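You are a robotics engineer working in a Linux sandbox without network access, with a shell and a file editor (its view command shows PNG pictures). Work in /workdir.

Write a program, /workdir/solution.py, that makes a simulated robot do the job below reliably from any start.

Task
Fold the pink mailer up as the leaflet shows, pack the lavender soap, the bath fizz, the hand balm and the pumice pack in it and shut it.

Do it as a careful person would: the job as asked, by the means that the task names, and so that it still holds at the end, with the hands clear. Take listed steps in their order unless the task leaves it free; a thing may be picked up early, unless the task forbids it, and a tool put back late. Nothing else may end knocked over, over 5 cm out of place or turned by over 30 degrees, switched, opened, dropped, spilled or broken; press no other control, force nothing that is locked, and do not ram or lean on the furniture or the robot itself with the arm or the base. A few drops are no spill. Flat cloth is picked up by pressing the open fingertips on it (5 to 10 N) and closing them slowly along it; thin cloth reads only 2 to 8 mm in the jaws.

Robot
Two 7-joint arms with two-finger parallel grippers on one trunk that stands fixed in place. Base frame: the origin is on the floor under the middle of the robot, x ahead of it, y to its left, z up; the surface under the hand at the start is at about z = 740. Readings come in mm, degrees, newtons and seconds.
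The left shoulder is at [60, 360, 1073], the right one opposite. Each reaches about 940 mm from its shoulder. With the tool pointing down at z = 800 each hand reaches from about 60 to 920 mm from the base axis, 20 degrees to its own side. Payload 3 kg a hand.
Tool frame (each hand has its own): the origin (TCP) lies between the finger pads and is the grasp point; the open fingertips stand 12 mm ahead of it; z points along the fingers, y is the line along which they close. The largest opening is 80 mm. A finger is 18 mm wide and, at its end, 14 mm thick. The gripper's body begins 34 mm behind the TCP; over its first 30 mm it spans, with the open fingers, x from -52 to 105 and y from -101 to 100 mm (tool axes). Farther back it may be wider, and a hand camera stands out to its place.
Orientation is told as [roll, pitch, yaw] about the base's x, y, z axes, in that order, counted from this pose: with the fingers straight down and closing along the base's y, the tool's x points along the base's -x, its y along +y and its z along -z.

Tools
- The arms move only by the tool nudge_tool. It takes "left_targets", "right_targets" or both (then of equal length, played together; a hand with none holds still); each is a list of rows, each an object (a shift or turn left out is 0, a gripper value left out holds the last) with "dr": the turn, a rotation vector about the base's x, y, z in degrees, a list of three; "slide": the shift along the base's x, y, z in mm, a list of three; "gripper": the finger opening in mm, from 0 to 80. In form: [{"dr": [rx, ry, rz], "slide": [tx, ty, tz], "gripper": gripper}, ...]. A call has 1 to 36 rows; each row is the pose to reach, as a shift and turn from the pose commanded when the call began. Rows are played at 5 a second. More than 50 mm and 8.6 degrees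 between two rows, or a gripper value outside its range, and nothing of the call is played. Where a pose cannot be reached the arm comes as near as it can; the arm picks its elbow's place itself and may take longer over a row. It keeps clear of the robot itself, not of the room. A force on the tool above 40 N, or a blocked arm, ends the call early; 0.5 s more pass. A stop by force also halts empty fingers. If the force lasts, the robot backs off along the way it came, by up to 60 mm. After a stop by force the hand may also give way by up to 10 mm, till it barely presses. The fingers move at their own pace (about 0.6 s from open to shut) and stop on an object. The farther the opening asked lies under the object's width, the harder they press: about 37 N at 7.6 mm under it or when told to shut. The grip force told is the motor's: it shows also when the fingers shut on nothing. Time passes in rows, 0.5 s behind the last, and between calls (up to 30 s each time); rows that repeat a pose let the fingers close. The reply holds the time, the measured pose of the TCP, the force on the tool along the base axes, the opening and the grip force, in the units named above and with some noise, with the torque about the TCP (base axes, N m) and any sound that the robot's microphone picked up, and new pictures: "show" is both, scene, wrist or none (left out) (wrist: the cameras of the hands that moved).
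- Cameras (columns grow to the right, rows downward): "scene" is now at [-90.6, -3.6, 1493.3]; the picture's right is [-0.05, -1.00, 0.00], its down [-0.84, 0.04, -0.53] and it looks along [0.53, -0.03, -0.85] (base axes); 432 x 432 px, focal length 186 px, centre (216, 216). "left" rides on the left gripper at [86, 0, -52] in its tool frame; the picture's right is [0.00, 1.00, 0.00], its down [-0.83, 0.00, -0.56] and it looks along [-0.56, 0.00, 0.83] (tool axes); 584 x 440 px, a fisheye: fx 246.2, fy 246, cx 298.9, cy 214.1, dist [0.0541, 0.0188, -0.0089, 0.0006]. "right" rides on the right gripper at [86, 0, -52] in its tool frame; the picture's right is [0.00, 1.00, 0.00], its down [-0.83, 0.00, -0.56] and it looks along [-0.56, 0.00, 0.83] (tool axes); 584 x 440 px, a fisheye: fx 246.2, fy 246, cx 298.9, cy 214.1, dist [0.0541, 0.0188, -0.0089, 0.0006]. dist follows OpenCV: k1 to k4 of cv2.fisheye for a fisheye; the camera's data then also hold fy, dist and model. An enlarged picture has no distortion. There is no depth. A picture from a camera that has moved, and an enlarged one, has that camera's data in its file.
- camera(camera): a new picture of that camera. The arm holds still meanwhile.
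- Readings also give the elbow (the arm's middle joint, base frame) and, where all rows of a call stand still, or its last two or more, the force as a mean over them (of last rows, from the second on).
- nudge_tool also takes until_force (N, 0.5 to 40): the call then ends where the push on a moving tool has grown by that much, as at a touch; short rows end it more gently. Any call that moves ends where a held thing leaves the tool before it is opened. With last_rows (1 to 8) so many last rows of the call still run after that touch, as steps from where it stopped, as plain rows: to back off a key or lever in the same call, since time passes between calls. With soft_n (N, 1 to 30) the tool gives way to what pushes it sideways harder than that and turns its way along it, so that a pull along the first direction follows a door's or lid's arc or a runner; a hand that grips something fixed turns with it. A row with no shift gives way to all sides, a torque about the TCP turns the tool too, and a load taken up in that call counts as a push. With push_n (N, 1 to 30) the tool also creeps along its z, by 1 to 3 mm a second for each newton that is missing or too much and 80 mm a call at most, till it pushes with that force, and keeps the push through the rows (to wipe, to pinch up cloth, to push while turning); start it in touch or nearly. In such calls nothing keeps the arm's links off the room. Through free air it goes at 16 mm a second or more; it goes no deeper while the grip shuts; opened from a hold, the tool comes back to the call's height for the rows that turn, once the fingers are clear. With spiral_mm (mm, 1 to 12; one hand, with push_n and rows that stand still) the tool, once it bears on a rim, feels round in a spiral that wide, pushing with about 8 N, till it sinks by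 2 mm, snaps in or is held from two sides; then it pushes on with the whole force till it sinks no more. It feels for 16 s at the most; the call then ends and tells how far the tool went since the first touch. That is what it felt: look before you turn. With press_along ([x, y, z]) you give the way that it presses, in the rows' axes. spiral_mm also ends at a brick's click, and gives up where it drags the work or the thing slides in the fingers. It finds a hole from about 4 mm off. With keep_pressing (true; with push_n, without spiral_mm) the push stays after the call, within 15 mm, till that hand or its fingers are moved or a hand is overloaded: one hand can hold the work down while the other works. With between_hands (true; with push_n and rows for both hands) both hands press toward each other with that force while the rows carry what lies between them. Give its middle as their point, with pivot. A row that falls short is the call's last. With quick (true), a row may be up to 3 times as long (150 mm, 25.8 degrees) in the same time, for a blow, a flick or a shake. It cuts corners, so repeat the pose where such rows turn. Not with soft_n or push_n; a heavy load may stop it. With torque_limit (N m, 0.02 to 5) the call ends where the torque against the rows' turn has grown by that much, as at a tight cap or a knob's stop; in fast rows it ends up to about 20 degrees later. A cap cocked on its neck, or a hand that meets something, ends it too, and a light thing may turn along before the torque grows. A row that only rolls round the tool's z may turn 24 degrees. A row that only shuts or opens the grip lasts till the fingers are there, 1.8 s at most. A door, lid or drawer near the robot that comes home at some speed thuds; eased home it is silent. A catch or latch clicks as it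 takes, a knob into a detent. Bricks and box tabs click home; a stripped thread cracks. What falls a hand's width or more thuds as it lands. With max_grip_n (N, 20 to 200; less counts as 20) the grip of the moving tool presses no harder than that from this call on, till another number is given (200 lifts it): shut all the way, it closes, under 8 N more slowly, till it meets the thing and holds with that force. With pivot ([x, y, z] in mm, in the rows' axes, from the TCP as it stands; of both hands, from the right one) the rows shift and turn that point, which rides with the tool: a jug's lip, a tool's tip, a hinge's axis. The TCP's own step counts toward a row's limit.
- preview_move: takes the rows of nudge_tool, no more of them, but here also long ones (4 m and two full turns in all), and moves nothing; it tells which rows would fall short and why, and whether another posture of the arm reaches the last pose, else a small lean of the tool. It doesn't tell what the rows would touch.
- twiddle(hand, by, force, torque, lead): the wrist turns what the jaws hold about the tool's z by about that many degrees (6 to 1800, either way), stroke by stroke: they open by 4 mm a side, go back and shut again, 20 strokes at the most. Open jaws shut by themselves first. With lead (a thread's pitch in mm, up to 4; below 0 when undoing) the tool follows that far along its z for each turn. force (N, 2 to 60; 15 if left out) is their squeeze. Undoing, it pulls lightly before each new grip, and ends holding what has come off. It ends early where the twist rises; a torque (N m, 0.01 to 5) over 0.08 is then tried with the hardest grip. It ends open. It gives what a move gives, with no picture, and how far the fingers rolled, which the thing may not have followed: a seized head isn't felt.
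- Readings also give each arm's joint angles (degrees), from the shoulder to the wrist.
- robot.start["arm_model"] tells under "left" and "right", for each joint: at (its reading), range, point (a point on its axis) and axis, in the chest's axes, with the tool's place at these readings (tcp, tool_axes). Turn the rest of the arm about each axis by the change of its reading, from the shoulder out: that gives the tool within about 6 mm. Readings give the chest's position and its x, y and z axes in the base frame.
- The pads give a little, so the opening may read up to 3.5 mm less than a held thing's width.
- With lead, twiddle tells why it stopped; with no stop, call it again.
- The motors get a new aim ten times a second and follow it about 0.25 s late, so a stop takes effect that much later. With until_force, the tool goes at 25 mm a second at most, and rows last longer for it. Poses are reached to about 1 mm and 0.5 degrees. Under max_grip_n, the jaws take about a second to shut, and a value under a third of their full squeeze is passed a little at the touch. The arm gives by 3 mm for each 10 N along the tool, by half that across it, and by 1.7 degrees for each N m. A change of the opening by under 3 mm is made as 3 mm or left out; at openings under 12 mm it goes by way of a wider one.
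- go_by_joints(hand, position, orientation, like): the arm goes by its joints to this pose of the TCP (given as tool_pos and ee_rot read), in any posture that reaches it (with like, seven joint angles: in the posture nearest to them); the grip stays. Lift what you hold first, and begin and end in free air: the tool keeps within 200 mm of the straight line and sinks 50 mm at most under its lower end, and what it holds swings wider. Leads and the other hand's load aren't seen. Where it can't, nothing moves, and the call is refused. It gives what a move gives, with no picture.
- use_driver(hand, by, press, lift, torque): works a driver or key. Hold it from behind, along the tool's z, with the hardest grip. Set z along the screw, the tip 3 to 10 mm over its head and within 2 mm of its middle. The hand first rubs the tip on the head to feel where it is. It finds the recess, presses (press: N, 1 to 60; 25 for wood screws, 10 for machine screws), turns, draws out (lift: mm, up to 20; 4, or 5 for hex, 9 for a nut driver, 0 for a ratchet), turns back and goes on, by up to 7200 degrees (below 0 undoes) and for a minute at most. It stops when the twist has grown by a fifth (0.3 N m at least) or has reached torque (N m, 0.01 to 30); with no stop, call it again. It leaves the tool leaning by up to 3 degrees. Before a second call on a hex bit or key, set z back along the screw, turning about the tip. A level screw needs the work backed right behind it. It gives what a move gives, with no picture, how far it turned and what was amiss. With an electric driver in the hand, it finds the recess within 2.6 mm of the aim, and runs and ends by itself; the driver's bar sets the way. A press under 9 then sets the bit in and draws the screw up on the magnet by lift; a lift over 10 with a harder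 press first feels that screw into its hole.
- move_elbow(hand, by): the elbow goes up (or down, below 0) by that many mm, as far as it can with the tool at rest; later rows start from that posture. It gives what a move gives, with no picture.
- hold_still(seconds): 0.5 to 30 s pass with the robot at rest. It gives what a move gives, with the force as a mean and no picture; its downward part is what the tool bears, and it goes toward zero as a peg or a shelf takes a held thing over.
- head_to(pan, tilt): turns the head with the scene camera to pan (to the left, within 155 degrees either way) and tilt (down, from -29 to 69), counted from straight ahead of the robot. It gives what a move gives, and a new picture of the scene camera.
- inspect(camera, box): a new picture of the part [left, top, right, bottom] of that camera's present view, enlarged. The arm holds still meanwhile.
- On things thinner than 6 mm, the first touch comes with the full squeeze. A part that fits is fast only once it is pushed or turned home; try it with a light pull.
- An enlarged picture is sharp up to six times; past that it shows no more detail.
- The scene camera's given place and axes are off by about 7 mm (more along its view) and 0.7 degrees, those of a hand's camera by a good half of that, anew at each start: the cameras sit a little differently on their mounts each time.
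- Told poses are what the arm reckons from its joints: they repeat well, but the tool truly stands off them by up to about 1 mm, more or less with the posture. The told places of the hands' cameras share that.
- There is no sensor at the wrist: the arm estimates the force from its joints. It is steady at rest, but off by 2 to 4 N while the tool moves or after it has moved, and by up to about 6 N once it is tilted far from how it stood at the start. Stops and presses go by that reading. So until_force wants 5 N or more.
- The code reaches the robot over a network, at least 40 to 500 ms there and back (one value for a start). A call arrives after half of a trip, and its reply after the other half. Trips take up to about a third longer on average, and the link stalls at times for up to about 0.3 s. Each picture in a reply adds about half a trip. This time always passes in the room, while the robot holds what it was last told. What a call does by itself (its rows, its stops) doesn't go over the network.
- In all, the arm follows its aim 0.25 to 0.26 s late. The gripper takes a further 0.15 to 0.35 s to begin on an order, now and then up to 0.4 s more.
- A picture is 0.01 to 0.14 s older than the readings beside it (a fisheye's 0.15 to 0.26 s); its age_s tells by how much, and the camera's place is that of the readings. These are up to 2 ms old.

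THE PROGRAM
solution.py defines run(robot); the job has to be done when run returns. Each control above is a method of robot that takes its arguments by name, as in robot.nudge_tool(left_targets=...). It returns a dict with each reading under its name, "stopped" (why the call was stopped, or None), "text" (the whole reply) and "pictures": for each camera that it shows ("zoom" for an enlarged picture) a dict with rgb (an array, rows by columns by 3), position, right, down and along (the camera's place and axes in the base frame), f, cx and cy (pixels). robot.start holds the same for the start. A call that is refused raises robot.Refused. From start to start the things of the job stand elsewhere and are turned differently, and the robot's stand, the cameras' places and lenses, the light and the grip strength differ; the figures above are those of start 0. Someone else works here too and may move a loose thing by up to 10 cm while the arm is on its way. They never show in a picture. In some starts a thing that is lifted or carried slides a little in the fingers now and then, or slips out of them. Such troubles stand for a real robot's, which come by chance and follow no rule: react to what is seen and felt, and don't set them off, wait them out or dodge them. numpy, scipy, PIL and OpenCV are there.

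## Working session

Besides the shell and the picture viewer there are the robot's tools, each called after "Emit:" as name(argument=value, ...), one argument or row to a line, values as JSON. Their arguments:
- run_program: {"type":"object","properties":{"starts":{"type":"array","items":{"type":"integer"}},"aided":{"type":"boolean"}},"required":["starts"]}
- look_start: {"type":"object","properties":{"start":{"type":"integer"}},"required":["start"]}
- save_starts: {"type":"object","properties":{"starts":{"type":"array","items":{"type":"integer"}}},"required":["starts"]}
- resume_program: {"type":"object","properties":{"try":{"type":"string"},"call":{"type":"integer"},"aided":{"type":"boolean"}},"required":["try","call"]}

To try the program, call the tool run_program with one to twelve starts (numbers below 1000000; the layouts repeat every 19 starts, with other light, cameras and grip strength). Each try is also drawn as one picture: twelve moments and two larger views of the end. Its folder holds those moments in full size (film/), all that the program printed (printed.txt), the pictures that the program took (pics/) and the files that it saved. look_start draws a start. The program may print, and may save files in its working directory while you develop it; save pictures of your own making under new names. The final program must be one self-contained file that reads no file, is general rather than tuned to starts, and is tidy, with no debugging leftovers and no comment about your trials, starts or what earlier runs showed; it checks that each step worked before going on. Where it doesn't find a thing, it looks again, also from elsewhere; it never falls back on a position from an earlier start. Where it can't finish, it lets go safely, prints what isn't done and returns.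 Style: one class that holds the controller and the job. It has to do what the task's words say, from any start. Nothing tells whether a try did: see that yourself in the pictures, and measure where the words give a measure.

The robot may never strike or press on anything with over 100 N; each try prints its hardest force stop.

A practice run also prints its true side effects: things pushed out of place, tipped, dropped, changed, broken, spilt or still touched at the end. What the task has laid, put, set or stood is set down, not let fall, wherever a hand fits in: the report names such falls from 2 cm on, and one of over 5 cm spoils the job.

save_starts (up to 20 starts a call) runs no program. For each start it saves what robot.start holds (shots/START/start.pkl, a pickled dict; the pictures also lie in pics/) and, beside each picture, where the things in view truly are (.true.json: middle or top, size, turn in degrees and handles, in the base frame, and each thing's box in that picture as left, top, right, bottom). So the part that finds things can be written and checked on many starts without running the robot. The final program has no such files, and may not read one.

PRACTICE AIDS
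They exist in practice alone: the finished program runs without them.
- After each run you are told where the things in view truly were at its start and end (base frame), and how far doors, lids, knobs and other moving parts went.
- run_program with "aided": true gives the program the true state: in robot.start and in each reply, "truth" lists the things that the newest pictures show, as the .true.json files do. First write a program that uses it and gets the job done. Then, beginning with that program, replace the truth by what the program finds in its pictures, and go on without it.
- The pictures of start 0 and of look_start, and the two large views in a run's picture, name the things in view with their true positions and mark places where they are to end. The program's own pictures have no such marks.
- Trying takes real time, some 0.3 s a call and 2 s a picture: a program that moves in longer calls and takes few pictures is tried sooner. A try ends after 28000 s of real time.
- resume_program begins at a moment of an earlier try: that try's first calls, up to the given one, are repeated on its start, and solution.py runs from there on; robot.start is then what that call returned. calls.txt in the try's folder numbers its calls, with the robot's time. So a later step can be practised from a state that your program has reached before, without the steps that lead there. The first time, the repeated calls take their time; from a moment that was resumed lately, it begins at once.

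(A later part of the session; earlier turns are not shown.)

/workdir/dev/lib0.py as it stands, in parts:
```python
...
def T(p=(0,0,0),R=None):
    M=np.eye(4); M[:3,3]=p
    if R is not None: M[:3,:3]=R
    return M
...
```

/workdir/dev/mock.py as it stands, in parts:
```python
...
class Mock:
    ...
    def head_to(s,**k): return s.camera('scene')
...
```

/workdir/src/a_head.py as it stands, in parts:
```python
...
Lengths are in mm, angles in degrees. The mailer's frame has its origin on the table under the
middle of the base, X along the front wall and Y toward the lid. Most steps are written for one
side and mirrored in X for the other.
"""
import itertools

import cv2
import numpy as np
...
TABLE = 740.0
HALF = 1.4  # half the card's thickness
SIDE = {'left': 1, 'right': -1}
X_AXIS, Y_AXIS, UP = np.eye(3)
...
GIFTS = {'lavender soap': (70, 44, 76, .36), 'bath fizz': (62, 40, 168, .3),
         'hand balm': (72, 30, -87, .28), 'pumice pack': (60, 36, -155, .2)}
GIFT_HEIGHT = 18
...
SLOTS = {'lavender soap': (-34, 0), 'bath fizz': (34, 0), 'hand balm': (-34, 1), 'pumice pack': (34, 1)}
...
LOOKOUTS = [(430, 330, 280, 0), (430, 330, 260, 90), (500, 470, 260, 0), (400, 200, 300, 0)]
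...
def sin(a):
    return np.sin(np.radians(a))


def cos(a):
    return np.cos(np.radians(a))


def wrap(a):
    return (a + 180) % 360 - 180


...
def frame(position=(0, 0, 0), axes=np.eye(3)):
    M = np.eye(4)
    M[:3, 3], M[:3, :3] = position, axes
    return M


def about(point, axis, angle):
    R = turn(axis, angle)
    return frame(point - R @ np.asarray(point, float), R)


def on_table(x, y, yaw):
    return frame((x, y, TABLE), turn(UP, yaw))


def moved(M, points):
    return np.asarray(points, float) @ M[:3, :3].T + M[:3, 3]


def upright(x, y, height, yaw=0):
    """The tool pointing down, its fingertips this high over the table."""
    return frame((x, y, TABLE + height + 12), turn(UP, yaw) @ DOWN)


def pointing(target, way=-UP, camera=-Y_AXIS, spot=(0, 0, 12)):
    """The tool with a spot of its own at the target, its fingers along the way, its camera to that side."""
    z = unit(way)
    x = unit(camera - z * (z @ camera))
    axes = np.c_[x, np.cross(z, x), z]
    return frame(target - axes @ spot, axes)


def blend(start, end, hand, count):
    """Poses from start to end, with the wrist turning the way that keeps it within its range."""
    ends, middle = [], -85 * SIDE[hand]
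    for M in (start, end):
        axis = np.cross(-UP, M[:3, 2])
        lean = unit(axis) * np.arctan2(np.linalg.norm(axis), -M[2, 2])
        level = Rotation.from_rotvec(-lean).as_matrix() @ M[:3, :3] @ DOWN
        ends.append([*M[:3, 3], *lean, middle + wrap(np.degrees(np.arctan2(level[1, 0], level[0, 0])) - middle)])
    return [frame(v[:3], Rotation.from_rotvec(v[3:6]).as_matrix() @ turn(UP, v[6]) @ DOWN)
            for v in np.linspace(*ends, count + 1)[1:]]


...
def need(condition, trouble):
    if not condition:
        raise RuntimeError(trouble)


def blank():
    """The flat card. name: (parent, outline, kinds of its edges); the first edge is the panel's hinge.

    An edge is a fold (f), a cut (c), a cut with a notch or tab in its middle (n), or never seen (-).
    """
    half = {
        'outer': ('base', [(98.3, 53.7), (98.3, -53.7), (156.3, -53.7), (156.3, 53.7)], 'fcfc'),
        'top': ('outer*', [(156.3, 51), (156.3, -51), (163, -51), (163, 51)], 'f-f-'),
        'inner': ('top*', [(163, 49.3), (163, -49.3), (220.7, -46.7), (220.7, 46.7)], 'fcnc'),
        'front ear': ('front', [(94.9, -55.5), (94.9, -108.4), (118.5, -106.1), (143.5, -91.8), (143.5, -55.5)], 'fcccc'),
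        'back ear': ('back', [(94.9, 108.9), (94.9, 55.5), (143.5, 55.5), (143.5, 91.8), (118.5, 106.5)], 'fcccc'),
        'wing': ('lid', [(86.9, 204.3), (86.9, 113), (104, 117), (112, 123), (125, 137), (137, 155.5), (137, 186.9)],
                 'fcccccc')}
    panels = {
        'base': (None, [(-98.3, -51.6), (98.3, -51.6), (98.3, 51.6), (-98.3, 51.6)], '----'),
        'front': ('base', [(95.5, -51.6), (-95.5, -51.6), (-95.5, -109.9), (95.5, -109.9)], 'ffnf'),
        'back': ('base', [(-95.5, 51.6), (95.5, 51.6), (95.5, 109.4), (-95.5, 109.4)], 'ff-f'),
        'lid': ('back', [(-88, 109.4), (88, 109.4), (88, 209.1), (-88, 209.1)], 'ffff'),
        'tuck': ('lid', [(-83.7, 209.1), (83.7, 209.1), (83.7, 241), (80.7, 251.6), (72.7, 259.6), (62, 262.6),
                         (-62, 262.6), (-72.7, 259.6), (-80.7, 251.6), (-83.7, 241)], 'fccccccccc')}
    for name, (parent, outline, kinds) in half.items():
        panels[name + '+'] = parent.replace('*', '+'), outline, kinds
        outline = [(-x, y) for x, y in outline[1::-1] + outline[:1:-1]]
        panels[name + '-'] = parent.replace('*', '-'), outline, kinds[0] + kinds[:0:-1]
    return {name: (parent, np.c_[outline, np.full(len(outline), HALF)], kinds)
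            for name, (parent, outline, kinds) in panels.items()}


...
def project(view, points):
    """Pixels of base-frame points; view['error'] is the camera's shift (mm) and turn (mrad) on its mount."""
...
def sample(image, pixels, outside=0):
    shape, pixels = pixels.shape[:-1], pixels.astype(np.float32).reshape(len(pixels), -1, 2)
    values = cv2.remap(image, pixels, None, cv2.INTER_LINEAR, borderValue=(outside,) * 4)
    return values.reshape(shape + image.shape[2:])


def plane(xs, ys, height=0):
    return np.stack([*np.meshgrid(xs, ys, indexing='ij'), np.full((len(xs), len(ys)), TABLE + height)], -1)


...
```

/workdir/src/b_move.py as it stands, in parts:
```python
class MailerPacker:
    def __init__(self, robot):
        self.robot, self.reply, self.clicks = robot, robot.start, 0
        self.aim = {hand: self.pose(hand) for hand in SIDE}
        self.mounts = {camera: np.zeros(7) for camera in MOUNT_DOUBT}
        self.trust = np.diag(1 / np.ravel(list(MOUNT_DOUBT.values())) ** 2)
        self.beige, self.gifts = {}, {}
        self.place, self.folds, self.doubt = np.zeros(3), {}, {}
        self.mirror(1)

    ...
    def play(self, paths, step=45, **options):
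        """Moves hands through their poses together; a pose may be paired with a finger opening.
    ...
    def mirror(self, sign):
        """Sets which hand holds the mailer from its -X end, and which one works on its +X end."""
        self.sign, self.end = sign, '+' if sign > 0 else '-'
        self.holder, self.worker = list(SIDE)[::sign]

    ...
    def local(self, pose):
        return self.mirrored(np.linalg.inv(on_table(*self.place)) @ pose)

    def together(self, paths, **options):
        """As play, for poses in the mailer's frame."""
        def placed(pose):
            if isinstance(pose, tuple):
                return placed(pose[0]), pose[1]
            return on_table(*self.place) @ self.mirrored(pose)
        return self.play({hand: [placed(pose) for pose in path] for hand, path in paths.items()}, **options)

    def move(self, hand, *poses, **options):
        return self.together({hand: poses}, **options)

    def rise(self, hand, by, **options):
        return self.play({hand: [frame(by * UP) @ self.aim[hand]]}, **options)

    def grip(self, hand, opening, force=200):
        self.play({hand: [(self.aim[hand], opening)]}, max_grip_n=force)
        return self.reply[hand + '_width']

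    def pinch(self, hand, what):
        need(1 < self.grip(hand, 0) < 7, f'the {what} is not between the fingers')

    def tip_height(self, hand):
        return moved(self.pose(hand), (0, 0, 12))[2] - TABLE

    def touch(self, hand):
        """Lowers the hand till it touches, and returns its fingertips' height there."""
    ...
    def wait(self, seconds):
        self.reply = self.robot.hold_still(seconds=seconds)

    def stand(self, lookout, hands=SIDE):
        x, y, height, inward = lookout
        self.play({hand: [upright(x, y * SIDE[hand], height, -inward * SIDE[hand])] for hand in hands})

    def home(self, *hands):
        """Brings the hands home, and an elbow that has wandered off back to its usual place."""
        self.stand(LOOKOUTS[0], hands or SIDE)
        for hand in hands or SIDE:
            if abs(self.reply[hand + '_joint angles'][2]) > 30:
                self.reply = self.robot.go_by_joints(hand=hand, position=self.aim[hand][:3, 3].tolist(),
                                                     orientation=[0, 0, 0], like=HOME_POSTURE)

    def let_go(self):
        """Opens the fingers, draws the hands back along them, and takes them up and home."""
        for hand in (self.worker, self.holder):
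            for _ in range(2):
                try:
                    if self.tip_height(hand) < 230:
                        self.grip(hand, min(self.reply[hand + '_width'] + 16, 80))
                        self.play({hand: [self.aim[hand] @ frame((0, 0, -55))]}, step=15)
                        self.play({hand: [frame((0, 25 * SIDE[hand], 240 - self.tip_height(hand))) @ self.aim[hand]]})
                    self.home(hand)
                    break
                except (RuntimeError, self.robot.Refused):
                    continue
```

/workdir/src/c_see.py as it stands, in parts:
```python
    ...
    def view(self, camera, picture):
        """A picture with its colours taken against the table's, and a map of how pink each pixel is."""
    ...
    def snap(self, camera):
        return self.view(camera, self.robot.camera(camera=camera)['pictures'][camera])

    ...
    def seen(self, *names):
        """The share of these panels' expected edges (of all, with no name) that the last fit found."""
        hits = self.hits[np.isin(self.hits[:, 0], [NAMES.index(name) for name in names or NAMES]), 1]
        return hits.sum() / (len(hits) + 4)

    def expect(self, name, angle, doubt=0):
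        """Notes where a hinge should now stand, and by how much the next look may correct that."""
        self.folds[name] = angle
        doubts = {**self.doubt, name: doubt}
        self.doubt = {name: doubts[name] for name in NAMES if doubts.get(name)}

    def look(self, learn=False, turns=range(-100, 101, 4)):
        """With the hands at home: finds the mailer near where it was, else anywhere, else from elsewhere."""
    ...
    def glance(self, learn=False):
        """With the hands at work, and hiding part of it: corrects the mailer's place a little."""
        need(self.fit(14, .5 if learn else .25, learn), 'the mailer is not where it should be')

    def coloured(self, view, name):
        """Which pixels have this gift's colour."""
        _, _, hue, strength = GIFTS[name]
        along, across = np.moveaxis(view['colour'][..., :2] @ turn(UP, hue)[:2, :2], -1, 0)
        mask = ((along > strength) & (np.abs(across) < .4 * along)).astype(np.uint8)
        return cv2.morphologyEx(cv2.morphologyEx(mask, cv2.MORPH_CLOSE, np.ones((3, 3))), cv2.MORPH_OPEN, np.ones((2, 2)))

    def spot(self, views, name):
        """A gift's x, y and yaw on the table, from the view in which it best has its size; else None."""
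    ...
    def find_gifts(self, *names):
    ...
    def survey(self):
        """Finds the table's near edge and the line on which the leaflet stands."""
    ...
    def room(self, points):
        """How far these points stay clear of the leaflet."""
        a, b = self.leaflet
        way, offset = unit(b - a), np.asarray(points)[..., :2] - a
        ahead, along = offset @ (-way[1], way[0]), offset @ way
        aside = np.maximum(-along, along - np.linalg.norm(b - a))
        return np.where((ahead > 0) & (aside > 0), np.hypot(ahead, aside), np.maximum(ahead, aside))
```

```bash
cd /workdir; grep -h -E "stops so far|joints allow" runs/*/printed.txt | sort | uniq | head -5; python3 - <<'E'
s=open('src/a_head.py').read()
s=s.replace('''def blend(start''','''def leaning(x, y, z, tilt, facing=1, spot=(-7.5, 0, 11.5)):
    """The fingers' edge at a point, set to push along Y (or against it), the hand leaning back from it."""
    return pointing((x, y, z), (0, facing * sin(tilt), -cos(tilt)), -facing * Y_AXIS, spot)


def on_front(height, angle=90, x=-70):
    """The fingers astride the front wall, which stands at this angle."""
    return about((0, -51.6, HALF), X_AXIS, 90 - angle) @ pointing((x, -51.6, height), camera=-X_AXIS)


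def on_lid(back, lid, out=0, down=0):
    """The fingers astride the lid's corner between tuck and wing, or this far out from it."""
    way = np.array([cos(37), -sin(37), 0])
    return (frame(-down * UP) @ about((0, 51.6, HALF), X_AXIS, back) @ about((0, 109.4, HALF), X_AXIS, lid)
            @ pointing((-72, 195, HALF) - out * way, way, np.cross(way, UP)))


def on_wing(x, y, z=108):
    """The fingers reaching in from the mailer's end, to either side of the upright lid."""
    return pointing((x, y, z), (-cos(20), 0, -sin(20)), -UP)


def one_finger(x, y, z, tilt=0):
    """The inner finger of the wide open hand at a point."""
    return pointing((x, y, z), (0, sin(tilt), -cos(tilt)), spot=(0, 47, 12))


def ear_sweep(wall, height, tilt, stations):
    """One finger pushing the ear of the front (-1) or back (1) wall through these angles, at these radii."""
    poses = []
    for angle, radius in stations:
        normal = np.array([-sin(angle), cos(angle)])
        x, y = radius * np.array([cos(angle), sin(angle)]) - HALF * normal - np.clip(4 * normal, -1, 1) * (7, 9)
        poses.append(one_finger(94.9 + x, wall * (51.6 - y), height, tilt))
    return poses


def at_side(x, z, tilt=0, gap=0, thick=14):
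    """The inner finger's tip, or its outer face, at a point of the side flap, and the opening to go with it."""
    return pointing((x, -10, z), (-sin(tilt), 0, -cos(tilt)), spot=(0, gap / 2 + thick, 12)), gap


def blend(start''')
s=s.replace("import itertools\n","import itertools\nfrom functools import partial\n")
open('src/a_head.py','w').write(s)
s=open('src/b_move.py').read()
s=s.replace("self.beige, self.gifts = {}, {}","self.beige, self.gifts, self.picked_at = {}, {}, {}")
s=s.replace('''        """Opens the fingers, draws the hands back along them, and takes them up and home."""
''','''        """Puts back a gift that is still held, draws the opened hands back, and takes them up and home."""
''').replace('''                try:
                    if self.tip_height(hand) < 230:
''','''                try:
                    place = self.picked_at.pop(hand, None)
                    if place and self.reply[hand + '_width'] > 20:
                        self.rise(hand, 80 - self.tip_height(hand))
                        self.play({hand: [upright(*place[:2], height, place[2]) for height in (80, 20, 7)]})
                    if self.tip_height(hand) < 230:
''')
s=s.replace('''    def move(self, hand''','''    def slip(self, by):
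        """Notes that the mailer has been pushed this far toward its lid."""
        self.place = self.place + by * np.array([-sin(self.place[2]), cos(self.place[2]), 0])

    def move(self, hand''')
open('src/b_move.py','w').write(s)
E
cat > src/d_job.py <<'E'

    # The gifts

    def best_grip(self, name, quarters=range(4)):
        """Of the ways to take a gift, the clearest of the leaflet and the other gifts: merit, yaw, width."""
        x, y, yaw = self.gifts[name]
        side, grips = 1 if y > 0 else -1, []
        for quarter in quarters:
            angle, width = wrap(yaw + 90 * quarter + 50 * side) - 50 * side, GIFTS[name][1 - quarter % 2]
            M = on_table(x, y, angle)
            body = moved(M, [(-115, 0, 0), (55, 0, 0), *itertools.product((-28, 28), (-103, 103), (0,))])
            fingers = moved(M, list(itertools.product((-9, 9), (-width / 2 - 26, width / 2 + 26), (0,))))
            gaps = [(np.abs(moved(np.linalg.inv(on_table(*place)), fingers)[:, :2]) - np.divide(GIFTS[other][:2], 2))
                    .max(1).min() for other, place in self.gifts.items() if other != name]
            if -170 < angle * side < 72:
                clearance = min(self.room(body).min(), 15) + 3 * min([3, *gaps])
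                grips.append((clearance - abs(angle + 20 * side) / 40 - 14 * (quarter % 2), angle, width))
        return max(grips)

    def pick(self, name, quarters, offset=0):
        """Lifts a gift a little, held this far from its middle toward the camera; returns the hand and the width."""
        hand = 'left' if self.gifts[name][1] > 0 else 'right'
        _, yaw, width = self.best_grip(name, quarters)
        x, y, lie = self.gifts.pop(name)
        self.play({hand: [(upright(min(x, 600), y, 130, yaw), min(width + 20, 80)), upright(x, y, 90, yaw)]})
        found = self.spot([self.snap(hand)], name)
        need(found is not None and np.linalg.norm(found[:2] - (x, y)) < 25, f'the {name} is no longer there')
        twist = wrap(2 * (found[2] - lie)) / 2
        need(abs(twist) < 15, f'the {name} has been turned')
        yaw += twist
        x, y = found[:2] - offset * np.array([cos(yaw), sin(yaw)])
        self.play({hand: [upright(x, y, 32, yaw)]})
        need(not self.play({hand: [upright(x, y, 7, yaw)]}, step=5, until_force=10), 'the fingers met something')
        need(abs(self.grip(hand, 0, force=20) - width) < 5, f'the {name} is not between the fingers')
        self.picked_at[hand] = x, y, yaw
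        self.rise(hand, 28)
        return hand, width

    def release(self, hand, by):
        del self.picked_at[hand]
        self.grip(hand, min(self.reply[hand + '_width'] + by, 80))

    def clear_table(self):
        """Sets the gifts down well to the sides, out of the way of the card and the hands."""
        self.find_gifts(*GIFTS)
        waiting = [name for name, (_, y, _) in self.gifts.items() if abs(y) < 400 or abs(y - self.place[1]) < 320]
        while waiting:
            name = max(waiting, key=lambda name: min(self.best_grip(name)[0], 18))
            waiting.remove(name)
            hand, width = self.pick(name, range(4))
            spots = [(x, 470 * SIDE[hand]) for x in (520, 615, 425, 710) if x > self.edge + 60]
            x, y = max(spots, key=lambda spot: min([92, *(np.linalg.norm(other[:2] - spot) for other in self.gifts.values())]))
            start, yaw = self.picked_at[hand], 0 if width == GIFTS[name][1] else -90 * SIDE[hand]
            self.play({hand: [upright(min(start[0], x + 50), (start[1] + y) / 2, 35, (start[2] + yaw) / 2),
                              *(upright(x, y, height, yaw) for height in (35, 15, 7))]})
            self.release(hand, 18)
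            self.rise(hand, 83)
            self.gifts[name] = np.array([x, y, 0.])
        self.home()
        self.look(learn=True)

    def packed(self, name):
        """Whether the last look saw this gift inside the box."""
        inside = plane(np.arange(-85, 86, 3), np.arange(-45, 46, 3), GIFT_HEIGHT * (1 + SLOTS[name][1]))
        inside = moved(on_table(*self.place), inside - TABLE * UP)
        area = max(sample(self.coloured(view, name), project(view, inside)).sum() * 9 for view in self.views)
        return area > .25 * GIFTS[name][0] * GIFTS[name][1]

    def pack(self, name):
        if name not in self.gifts:
            if self.packed(name):
                return
            self.find_gifts(name)
        hand, _ = self.pick(name, (0, 2), offset=9)
        self.mirror(SIDE[hand])
        x, height = SLOTS[name][0] * self.sign, (16, 29)[SLOTS[name][1]]
        self.move(hand, *map(pointing, [(-250, -25, 35), (-150, -22, 36), (-140, -20, 78), (x, -14, 78), (x, -5, height + 14)]))
        self.move(hand, pointing((x, -4, height)), step=5, until_force=8)
        self.release(hand, 7)
        self.move(hand, *map(pointing, [(x, -6, height + 15), (x, -20, 85), (-200, -25, 110)]))
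        self.home(hand)
        self.look()
        need(self.packed(name), f'the {name} is not in the box')

    # The flat card

    def take_stock(self):
        self.home()
        self.scene = self.view('scene', self.robot.head_to(pan=0, tilt=52)['pictures']['scene'])
        self.survey()
        self.look(learn=True, turns=range(0, 360, 4))
        self.stand(LOOKOUTS[1])
        self.glance(learn=True)
        self.home()

    def route(self):
        """The mirror sign and the places by which the card gets before the robot, its lid to one side."""
        rim = np.array([(sign * x, y, 0) for sign in (1, -1) for x, y in (
            (224, 9), (221, 47), (160, 150), (143, 92), (137, 188), (84, 245), (66, 263), (20, 263),
            (143, -92), (118, -106), (50, -109))])
        best = -np.inf
        for sign, nearer, dx, dy, early in itertools.product(
                (1, -1), (0, 20, 40, 55), (0, -30, -60, -90, 30), (0, -60, 60), (0, -.3, .3, -.5)):
            spin = wrap(90 - 90 * sign - self.place[2])
            if abs(spin) > 125:
                continue
            goal = np.array([max(self.edge + 135, 455) - nearer, -70 * sign, self.place[2] + spin])
            middle = (self.place + goal) / 2 + (dx, dy, early * spin)
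            path = np.r_[np.linspace(self.place, middle, 7), np.linspace(middle, goal, 7)[1:]]
            x, y, yaw = path[1:].T[..., None]
            xs, ys = x + cos(yaw) * rim[:, 0] - sin(yaw) * rim[:, 1], y + sin(yaw) * rim[:, 0] + cos(yaw) * rim[:, 1]
            clear = np.minimum(np.minimum(self.room(np.stack([xs, ys], -1)), xs - 160).min(1), 30)
            support = min((x - 45 * sin(yaw) - self.edge).min(), 80)
            detour = abs(dx) + abs(dy) + 100 * abs(early) + nearer
            merit = clear.min() + clear.mean() + .5 * support - .15 * abs(spin) - .03 * detour
            if merit > best:
                best, chosen = merit, (sign, path)
        return chosen

    def lay_out(self):
        """Slides the card round with a fingertip in each of the notches beside the lid."""
        sign, path = self.route()
        way = 1 if sin(path[[0, -1], 2].mean()) > 0 else -1
        floor = dict.fromkeys(SIDE, 0)

        def notches(*stations):
            paths = {hand: [] for hand in SIDE}
            for hand, (place, height, gap) in itertools.product(SIDE, stations):
                M, end = on_table(*place), way * SIDE[hand]
                normals = np.array([[.502 * end, .865], [.839 * end, -.544]])
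                tip = np.linalg.solve(normals, np.add((151.2, 30.3), gap) + np.abs(normals @ M[:2, :2].T) @ (9, 14))
                paths[hand].append((upright(*moved(M, (*tip, 0))[:2], floor[hand] + height), 0))
            return paths

        self.play(notches((path[0], 100, 8)))
        self.glance(learn=True)
        path += np.linspace(self.place - path[0], 0, len(path))
        self.play(notches((path[0], 30, 8), (path[0], 7, 8)))
        for hand in SIDE:
            floor[hand] = min(self.touch(hand), 1.8)
            self.rise(hand, 1.5)
        self.play(notches((path[0], 1.3, 8), (path[0], 1.3, 1.5)), step=3)
        self.play(notches(*((place, 1.3, 1.5) for place in path[1:])), step=11)
        self.play(notches((path[-1], 1.5, 5), (path[-1], 20, 8), (path[-1], 60, 8)))
        self.place = path[-1]
        self.home()
        self.look(learn=True)
        self.mirror(sign)
        need((np.abs(self.place - path[-1]) < (25, 30, 8)).all(), 'the card did not follow the fingers')

    # The walls

    def prise_front(self):
        """Tips the base up by the card's front edge to get a finger under the front wall, and lays it down again."""
        def flank(y, z, tilt):
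            return pointing((-28, y, z), (0, sin(tilt), -cos(tilt)), -X_AXIS, (0, 14, 12))

        def edge(angle, out=0):
            radius = np.interp(angle, (0, 25, 58), (156, 153, 143)) + out
            height = radius * sin(angle)
            return flank(51.6 - radius * cos(angle), floor + height, min(1.8 * height, 20 + .45 * height, 52))

        def beneath(angle):
            return leaning(-28, 51.6 - 134 * cos(angle), 134 * sin(angle), min(55, 25 + .9 * angle))

        holder, worker = self.holder, self.worker
        self.together({holder: [(self.pressing(190, 170), 80)], worker: [(leaning(-28, -130, 170, 10), 0)]})
        self.glance(learn=not self.folds)
        self.expect('front', 45, 50)
        self.expect('back', 20, 25)
        self.together({holder: [self.pressing(70, 90), self.pressing(70, 14)],
                       worker: [flank(-140, 90, 3), flank(-118, 8, 0)]})
        floor = min(self.touch(worker), 1.8) - .1
        self.rise(worker, 1.5)
        self.touch(holder)
        self.rise(holder, -7)
        self.move(worker, flank(-114, floor + 1, 0), flank(-113, floor, 0), edge(0), edge(0), step=4)
        self.move(worker, *map(edge, np.r_[0:5.1:.5, 6:28.1:1.5, 31:59:3]), step=8)
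        self.move(worker, *(edge(angle, .4 * (58 - angle)) for angle in range(53, 22, -5)), flank(-150, 70, 30))
        self.slip(5)
        self.move(worker, leaning(-28, -150, 70, 20), leaning(-28, -130, 27, 35), leaning(-28, -82, 27, 35))
        self.move(worker, *map(beneath, range(15, 56, 5)))
        self.move(worker, *map(beneath, range(50, 19, -5)))
        self.move(holder, self.pressing(70, 14), self.pressing(70, 50), self.pressing(3, 60), step=10)
        self.slip(3)
        self.together({holder: [self.pressing(4, 20), self.pressing(5, -1)],
                       worker: [self.behind_front(50, 44), self.behind_front(45, 44)]}, step=4)
        self.slip(-2)

    @staticmethod
    def pressing(y, z):
        return leaning(-10, y, z, 26, -1, (0, 0, 12))

    @staticmethod
    def behind_front(angle, radius=47):
        return leaning(-28, -51.6 - radius * cos(angle) - HALF * sin(angle), HALF + radius * sin(angle) - HALF * cos(angle), 38)

    def pin_front(self):
        """Folds the front wall far over, and pins the card to the table by it."""
        self.move(self.worker, *map(self.behind_front, [*range(45, 136, 10), 139]), step=12)
        self.rise(self.worker, -22, step=2, until_force=14)
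        need(self.tip_height(self.worker) > 18, 'the front wall did not come up')
        self.rise(self.worker, -8, step=3)
        self.move(self.holder, self.pressing(14, 20), self.pressing(60, 100), self.pressing(200, 130))
        self.slip(2)

    def raise_back(self):
        """Lifts the lid from beneath, and folds the back wall far over."""
        def finger(y, z, tilt):
            return leaning(-15, y, z, tilt, -1)

        def behind(angle):
            radius, tilt = np.interp(angle, (85, 131), (49, 53)), np.interp(angle, (85, 131), (38, 36))
            return finger(51.6 + radius * cos(angle) + HALF * sin(angle), HALF + radius * sin(angle) - HALF * cos(angle), tilt)

        hand = self.holder
        self.expect('back', 50, 45)
        self.expect('lid', -5, 15)
        self.move(hand, (finger(300, 138, 30), 0), finger(295, 50, 38), finger(240, 50, 40))
        self.move(hand, finger(222, 96, 50), finger(190, 142, 56), finger(160, 170, 60), finger(124, 186, 62), step=15)
        self.move(hand, finger(100, 112, 52), finger(84, 58, 40), behind(85), step=15)
        self.move(hand, *map(behind, (92, 100, 108, 116, 122, 127, 131)))
        self.rise(hand, -22, step=2, until_force=14)
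        self.rise(hand, -12, step=3)
        self.wait(5)
        self.move(hand, *map(behind, range(130, 69, -10)), finger(130, 70, 45), finger(220, 120, 30))

    def raise_walls(self):
        self.prise_front()
        self.pin_front()
        self.raise_back()
        self.move(self.worker, *map(self.behind_front, range(140, 69, -10)),
                  leaning(-28, -110, 100, 20), leaning(0, -210, 170, 10))
        self.slip(15)
        self.home()
        self.look()
        need(self.folds['front'] > 70 and self.folds['back'] > 65, 'the walls do not stand')

    def take_front(self):
        angle = min(self.folds['front'], 87)
        self.move(self.holder, (frame(-25 * Y_AXIS) @ on_front(250, angle, -110), 34),
                  frame(-15 * Y_AXIS) @ on_front(125, angle), on_front(70, angle), on_front(27, angle))
        self.pinch(self.holder, 'front wall')

    def turn_round(self):
        """Carries the mailer by its front wall to the middle of the table, its lid away from the robot."""
        behind = self.room([(680, y) for y in (-110, 0, 110)]).min()
        goal = np.array([min(max(470, self.edge + 90), 470 + behind), 0, -90])
        self.take_front()
        self.move(self.holder, on_front(47))
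        start = self.place
        for self.place in (start[0], start[1], start[2] + wrap(-90 - start[2]) * .8), goal:
            self.move(self.holder, on_front(47))
        self.move(self.holder, on_front(34), on_front(26))
        self.expect('front', 88, 6)
        self.expect('back', self.folds['back'], 10)
        self.glance()
        need(np.abs(wrap(self.place - goal)).max() < 15, 'the mailer did not come along')

    # The sides

    def fold_front_ear(self):
        hand = self.worker
        self.expect('front ear' + self.end, 60, 50)
        self.move(hand, (one_finger(131, -80, 150), 80), one_finger(131, -80, 22))
        self.move(hand, *ear_sweep(-1, 22, 0, [*((angle, 36) for angle in range(0, 106, 15)),
                                               (120, 30), (135, 26), (150, 28), (160, 35), (166, 43)]), step=12)
        self.move(hand, *ear_sweep(-1, 22, 0, [(angle, 38) for angle in range(155, 70, -20)]),
                  one_finger(135, -25, 22), one_finger(150, -25, 100), step=25)

    def fold_back_ear(self):
        """Hooks the ear out from under the wing with the hand lying low, then folds it far over."""
        def low(x, y, z, gap):
            return pointing((x, y - gap / 2, z), (-cos(30), 0, -sin(30)), UP), gap

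        hand = self.worker
        self.expect('back ear' + self.end, 60, 50)
        self.move(hand, low(200, 62, 70, 80), low(190, 62, 26, 80), low(130, 62, 26, 80))
        self.move(hand, low(128, 42, 26, 80), low(120, 25, 26, 60), low(106, 19, 26, 44), low(92, 18, 26, 40), step=12)
        self.move(hand, low(135, 18, 26, 40), low(190, 18, 70, 40), one_finger(150, 10, 120, 10))
        self.move(hand, (one_finger(146, 18, 90, 20), 80), one_finger(146, 22, 26, 20))
        self.move(hand, *ear_sweep(1, 26, 20, [(55, 34), (75, 33), (90, 32), (105, 31), (120, 31), (135, 32), (150, 34)]), step=12)
        self.wait(3)
        self.move(hand, *ear_sweep(1, 26, 20, [(angle, 33) for angle in (130, 110, 90, 72)]),
                  one_finger(135, 18, 26, 20), one_finger(150, 10, 100, 20), step=25)
        self.glance()

    def take_lid(self):
        back, lid = self.folds['back'], self.folds['lid']
        self.move(self.holder, (on_front(190, x=-150), 56), *(on_lid(back, lid, out) for out in (70, 15, 0)))
        self.pinch(self.holder, 'lid')

    def free_lid(self):
        self.move(self.holder, on_lid(90, -1))
        self.grip(self.holder, 56)
        self.move(self.holder, on_lid(90, -1, 70), on_front(195, x=-190))

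    def lift_side(self, pivot, tip):
        """Tips the mailer about its far end, so that a finger gets under the side flap, and raises that."""
        holder, worker, held = self.holder, self.worker, self.local(self.aim[self.holder])

        def tipped(angle):
            return frame(.4 * angle * UP) @ about((-pivot, 0, 0), Y_AXIS, -angle) @ held

        self.together({holder: [tipped(tip)] * 2, worker: [at_side(250, 120, 45), at_side(240, 54, 45)]})
        self.move(worker, at_side(196, 54, 45))
        self.together({holder: [tipped(10), tipped(5), held],
                       worker: [at_side(196, 57, 45), at_side(190, 62, 45), at_side(178, 66, 42)]}, step=15)
        self.move(worker, at_side(149, 88, 25), at_side(116, 97, 8), at_side(100, 96, 0, 26), at_side(82, 92, 0, 50), step=14)
        self.move(worker, at_side(55, 76, 0, 50), at_side(55, 46, 0, 50, 0), step=14)

    def latch_side(self):
        """Rolls the inner wall down, pinches it to the outer one and presses till its tab clicks home."""
        def astride(x, z, gap=0):
            return pointing((x, -10, z)), gap

        hand, self.clicks = self.worker, 0
        self.move(hand, at_side(62, 31, 0, 40, 0), at_side(74, 22, 0, 27, 0), step=7)
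        self.move(hand, astride(93, 15, 26), astride(93, 15.5, 10), astride(94, 16.5), *[astride(95, 17.5)] * 2,
                  step=3, max_grip_n=200)
        for _ in range(4):
            self.move(hand, *[astride(95, 10)] * 2, step=2.5)
            self.move(hand, *[astride(95, 10, 16)] * 3)
            self.move(hand, *[astride(95, 9, 16)] * 2, step=2.5)
            if self.clicks and self.tip_height(hand) < 15.6:
                break
            self.move(hand, astride(95, 17, 16), astride(95, 17), astride(95, 17.5), *[astride(95, 18)] * 2, step=4)
        self.move(hand, astride(95, 17, 30), astride(95, 25, 30), astride(95, 75, 30), pointing((100, -25, 110)))
        for name in ('front ear', 'back ear', 'outer', 'top', 'inner'):
            self.expect(name + self.end, 90)

    def check_side(self):
        """A side that isn't latched springs open, and shows pink beyond the box's end."""
        self.expect('front', 88, 6)
        self.expect('back', 90, 6)
        self.expect('lid', -2, 8)
        self.home()
        self.look()
        beyond = moved(on_table(*self.place), plane(self.sign * np.arange(114, 126, 2), np.arange(-30, 10, 4), 20 - TABLE))
        need(sample(self.views[0]['pink'], project(self.views[0], beyond)).mean() < .3, 'the side has sprung open')

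    def first_side(self):
        if self.tip_height(self.holder) > 100:
            self.take_front()
        self.fold_front_ear()
        self.grip(self.holder, 40)
        self.move(self.holder, on_front(110))
        self.glance()
        self.take_lid()
        self.move(self.holder, on_lid(90, 5), on_lid(90, 5), on_lid(90, 5, down=3), on_lid(90, -4, down=3), step=15)
        self.expect('back', 90, 6)
        self.expect('lid', -3, 6)
        self.glance()
        self.fold_back_ear()
        self.lift_side(143, 15)
        self.move(self.holder, on_lid(90, 4), on_lid(90, 4, down=2))
        self.latch_side()
        self.free_lid()
        self.check_side()
        self.mirror(-self.sign)

    def second_side(self):
        self.take_front()
        self.glance()
        self.fold_front_ear()
        self.fold_back_ear()
        self.lift_side(100, 17)
        self.latch_side()
        self.grip(self.holder, 30)
        self.move(self.holder, on_front(120))
        self.check_side()

    # The lid

    def squeeze_wing(self, opening):
        """Sweeps a wing round with the rear finger, and squeezes it against the lid."""
        hand, squeezing = self.worker, about((86.9, 51.6, 0), UP, 4) @ on_wing(58, 51.6)
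        self.expect('wing' + self.end, 65, 60)
        self.move(hand, (on_wing(200, 107.6, 150), 44), on_wing(150, 107.6), on_wing(115, 107.6))
        self.move(hand, on_wing(115, 59.6), on_wing(104, 49.6), on_wing(88, 48.6), on_wing(58, 48.6), step=14)
        self.move(hand, (on_wing(58, 48.6), 24), (squeezing, opening), squeezing, squeezing)

    def free_wing(self):
        self.move(self.worker, (on_wing(58, 48.6), 44), *(on_wing(x, 46.6) for x in (60, 80, 104)),
                  on_wing(150, 46.6, 130), on_wing(190, 46.6, 190))

    def bend_tuck(self):
        def behind(angle):
            y, z = 51.6 - 42 * sin(angle) + HALF * cos(angle), 159.1 + 42 * cos(angle) + HALF * sin(angle)
            return pointing((-10, y + 9 * np.clip(5 * cos(angle), -1, 1), z))

        hand = self.holder
        self.expect('tuck', 40, 40)
        self.move(hand, (pointing((-150, 40, 250)), 0), pointing((-10, 85, 245)), pointing((-10, 75, 200)))
        self.move(hand, *map(behind, [*range(0, 106, 15), 112]), step=15)
        self.move(hand, *map(behind, (95, 75, 55)), pointing((-10, 25, 240)))

    def fold_flaps(self):
        """Creases the wings and the tuck; the first wing, kept in the grip, steadies the lid meanwhile."""
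        self.mirror(1)
        self.take_lid()
        self.move(self.holder, on_lid(90, 0))
        self.squeeze_wing(0)
        self.free_lid()
        self.mirror(-1)
        self.squeeze_wing(8)
        self.wait(2)
        self.free_wing()
        self.mirror(1)
        self.bend_tuck()
        self.free_wing()
        self.home()
        self.look()
        need(min(self.folds['wing+'], self.folds['wing-']) > 80 and self.folds['tuck'] > 35, 'the flaps have sprung back')

    def tuck_in(self):
        """Leads the lid down with one finger and curls the tuck in with the other; the second hand backs the box."""
        def curling(lid, tuck, tilt, gap, radius=30, lift=0):
            slope = lid + tuck
            y = 51.6 - 99.7 * sin(lid) - radius * sin(slope) + HALF * cos(slope)
            z = 59.2 + 99.7 * cos(lid) + radius * cos(slope) + HALF * sin(slope) + lift
            z += 14 * cos(slope) / sin(slope) if slope < 90 + tilt else 0
            return pointing((-30, y, z), (0, sin(tilt), -cos(tilt)), -X_AXIS, (0, -gap / 2, 12)), gap

        def backing(y, z=48, x=10, tilt=38):
            return leaning(x, y, z, tilt, -1, (-9, 0, 12)), 80

        hand, backer = self.holder, self.worker
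        self.expect('lid', 45, 50)
        self.expect('tuck', 65, 30)
        self.together({hand: [curling(-3, 54, 0, 60, 20, 50), curling(-3, 54, 0, 60, 20, 10)],
                       backer: [backing(70, 200, 260, 10), backing(75, 110, 230)]})
        self.move(hand, curling(-3, 54, 0, 60, 20), curling(5, 66, 0, 60, 24), curling(13, 76, 0, 60, 28), step=8)
        self.move(hand, curling(22, 85, 0, 56), curling(30, 92, 0, 50), step=8)
        self.move(hand, curling(38, 96, 8, 42), step=8)
        self.move(backer, backing(75, 52, 150), backing(70, 50), backing(58), backing(51), step=25)
        self.move(hand, curling(45, 104, 10, 40), curling(51, 115, 12, 38, 32), step=5)
        self.move(hand, curling(58, 115, 19, 38, 32), curling(62, 113, 23, 38, 32), step=5)
        self.move(hand, curling(68, 107, 29, 40, 29), step=5)
        self.move(backer, backing(70, 50), backing(85, 70, 200), step=25)

    def shut(self):
        def on_top(lid, tilt, down=0):
            y, z = 51.6 - 76 * sin(lid) + HALF * cos(lid), 59.2 + 76 * cos(lid) + HALF * sin(lid) - down
            return pointing((-30, y, z), (0, sin(tilt), -cos(tilt)), -X_AXIS, (0, 29, 12)), 58

        self.mirror(1)
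        hand = self.holder
        if self.folds['lid'] < 66:
            need(self.folds['lid'] < 20, 'the tuck is outside the box')
            self.tuck_in()
        else:
            self.move(hand, on_top(68, 28, -80))
        self.move(hand, on_top(68, 28), on_top(68, 28), on_top(74, 20), on_top(81, 10), on_top(87, 0), step=6, until_force=25)
        self.move(hand, on_top(90, 0, 8), step=2, until_force=20)
        self.wait(3)
        pressed_to = self.tip_height(hand)
        self.rise(hand, 60, step=10)
        self.home()
        self.expect('lid', 70, 25)
        self.look()
        need(pressed_to < 60.5 and self.folds['lid'] > 76, 'the lid is not down')

    # The whole job

    def insist(self, what, step):
        """Tries a step a few times. Each step starts and ends with the mailer freshly seen."""
        for attempt in range(4):
            try:
                if attempt and self.place.any():
                    self.look()
                step()
                return True
            except (RuntimeError, self.robot.Refused) as trouble:
                print(f'Could not {what}: {trouble}')
                self.let_go()
        return False

    def steps_of_job(self):
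        return [('find the mailer', self.take_stock),
                ('put the gifts aside', self.clear_table),
                ('lay the card out', self.lay_out),
                ('raise the front and back walls', self.raise_walls),
                ('turn the mailer round', self.turn_round),
                ('fold up the first side', self.first_side),
                ('fold up the second side', self.second_side),
                *((f'pack the {name}', partial(self.pack, name)) for name in GIFTS),
                ('crease the wings and the tuck', self.fold_flaps),
                ('shut the lid', self.shut)]

    def run(self):
        steps = self.steps_of_job()
        while steps and self.insist(*steps[0]):
            del steps[0]
        print('Not done: ' + '; '.join(what for what, _ in steps) if steps else 'The mailer is folded, packed and shut.')


def run(robot):
    MailerPacker(robot).run()
E
```

```text
  note: stops so far: 1, the hardest at 40 N
  note: stops so far: 1, the hardest at 40 N | stopped in row 7 (left hand): the force on the tool passed its limit at 40 N (the readings are from after the stop); the commanded pose is now the measured one
  note: stops so far: 1, the hardest at 40 N | stopped in row 8 (left hand): the force on the tool changed by as much as was asked; the commanded pose now lies on the row's line, as far along as the tool got
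dict_keys(['stopped', 'text', 'time', 'left_tool_pos', 'left_ee_rot', 'left_wrist_force', 'left_wrist_torque', 'left_width', 'left_gripper_force', 'left_joint angles', 'left_elbow', 'right_tool_pos', 'right_ee_rot', 'right_wrist_force', 'right_wrist_torque', 'right_width', 'right_gripper_force', 'right_joint angles', 'right_elbow', "left joints allow a turn about the tool's z of", 'chest position', 'chest axes', 'head pan, tilt', 'truth', 'pictures'])
left joints allow a turn about the tool's z of: [280.0, -130.0]
```

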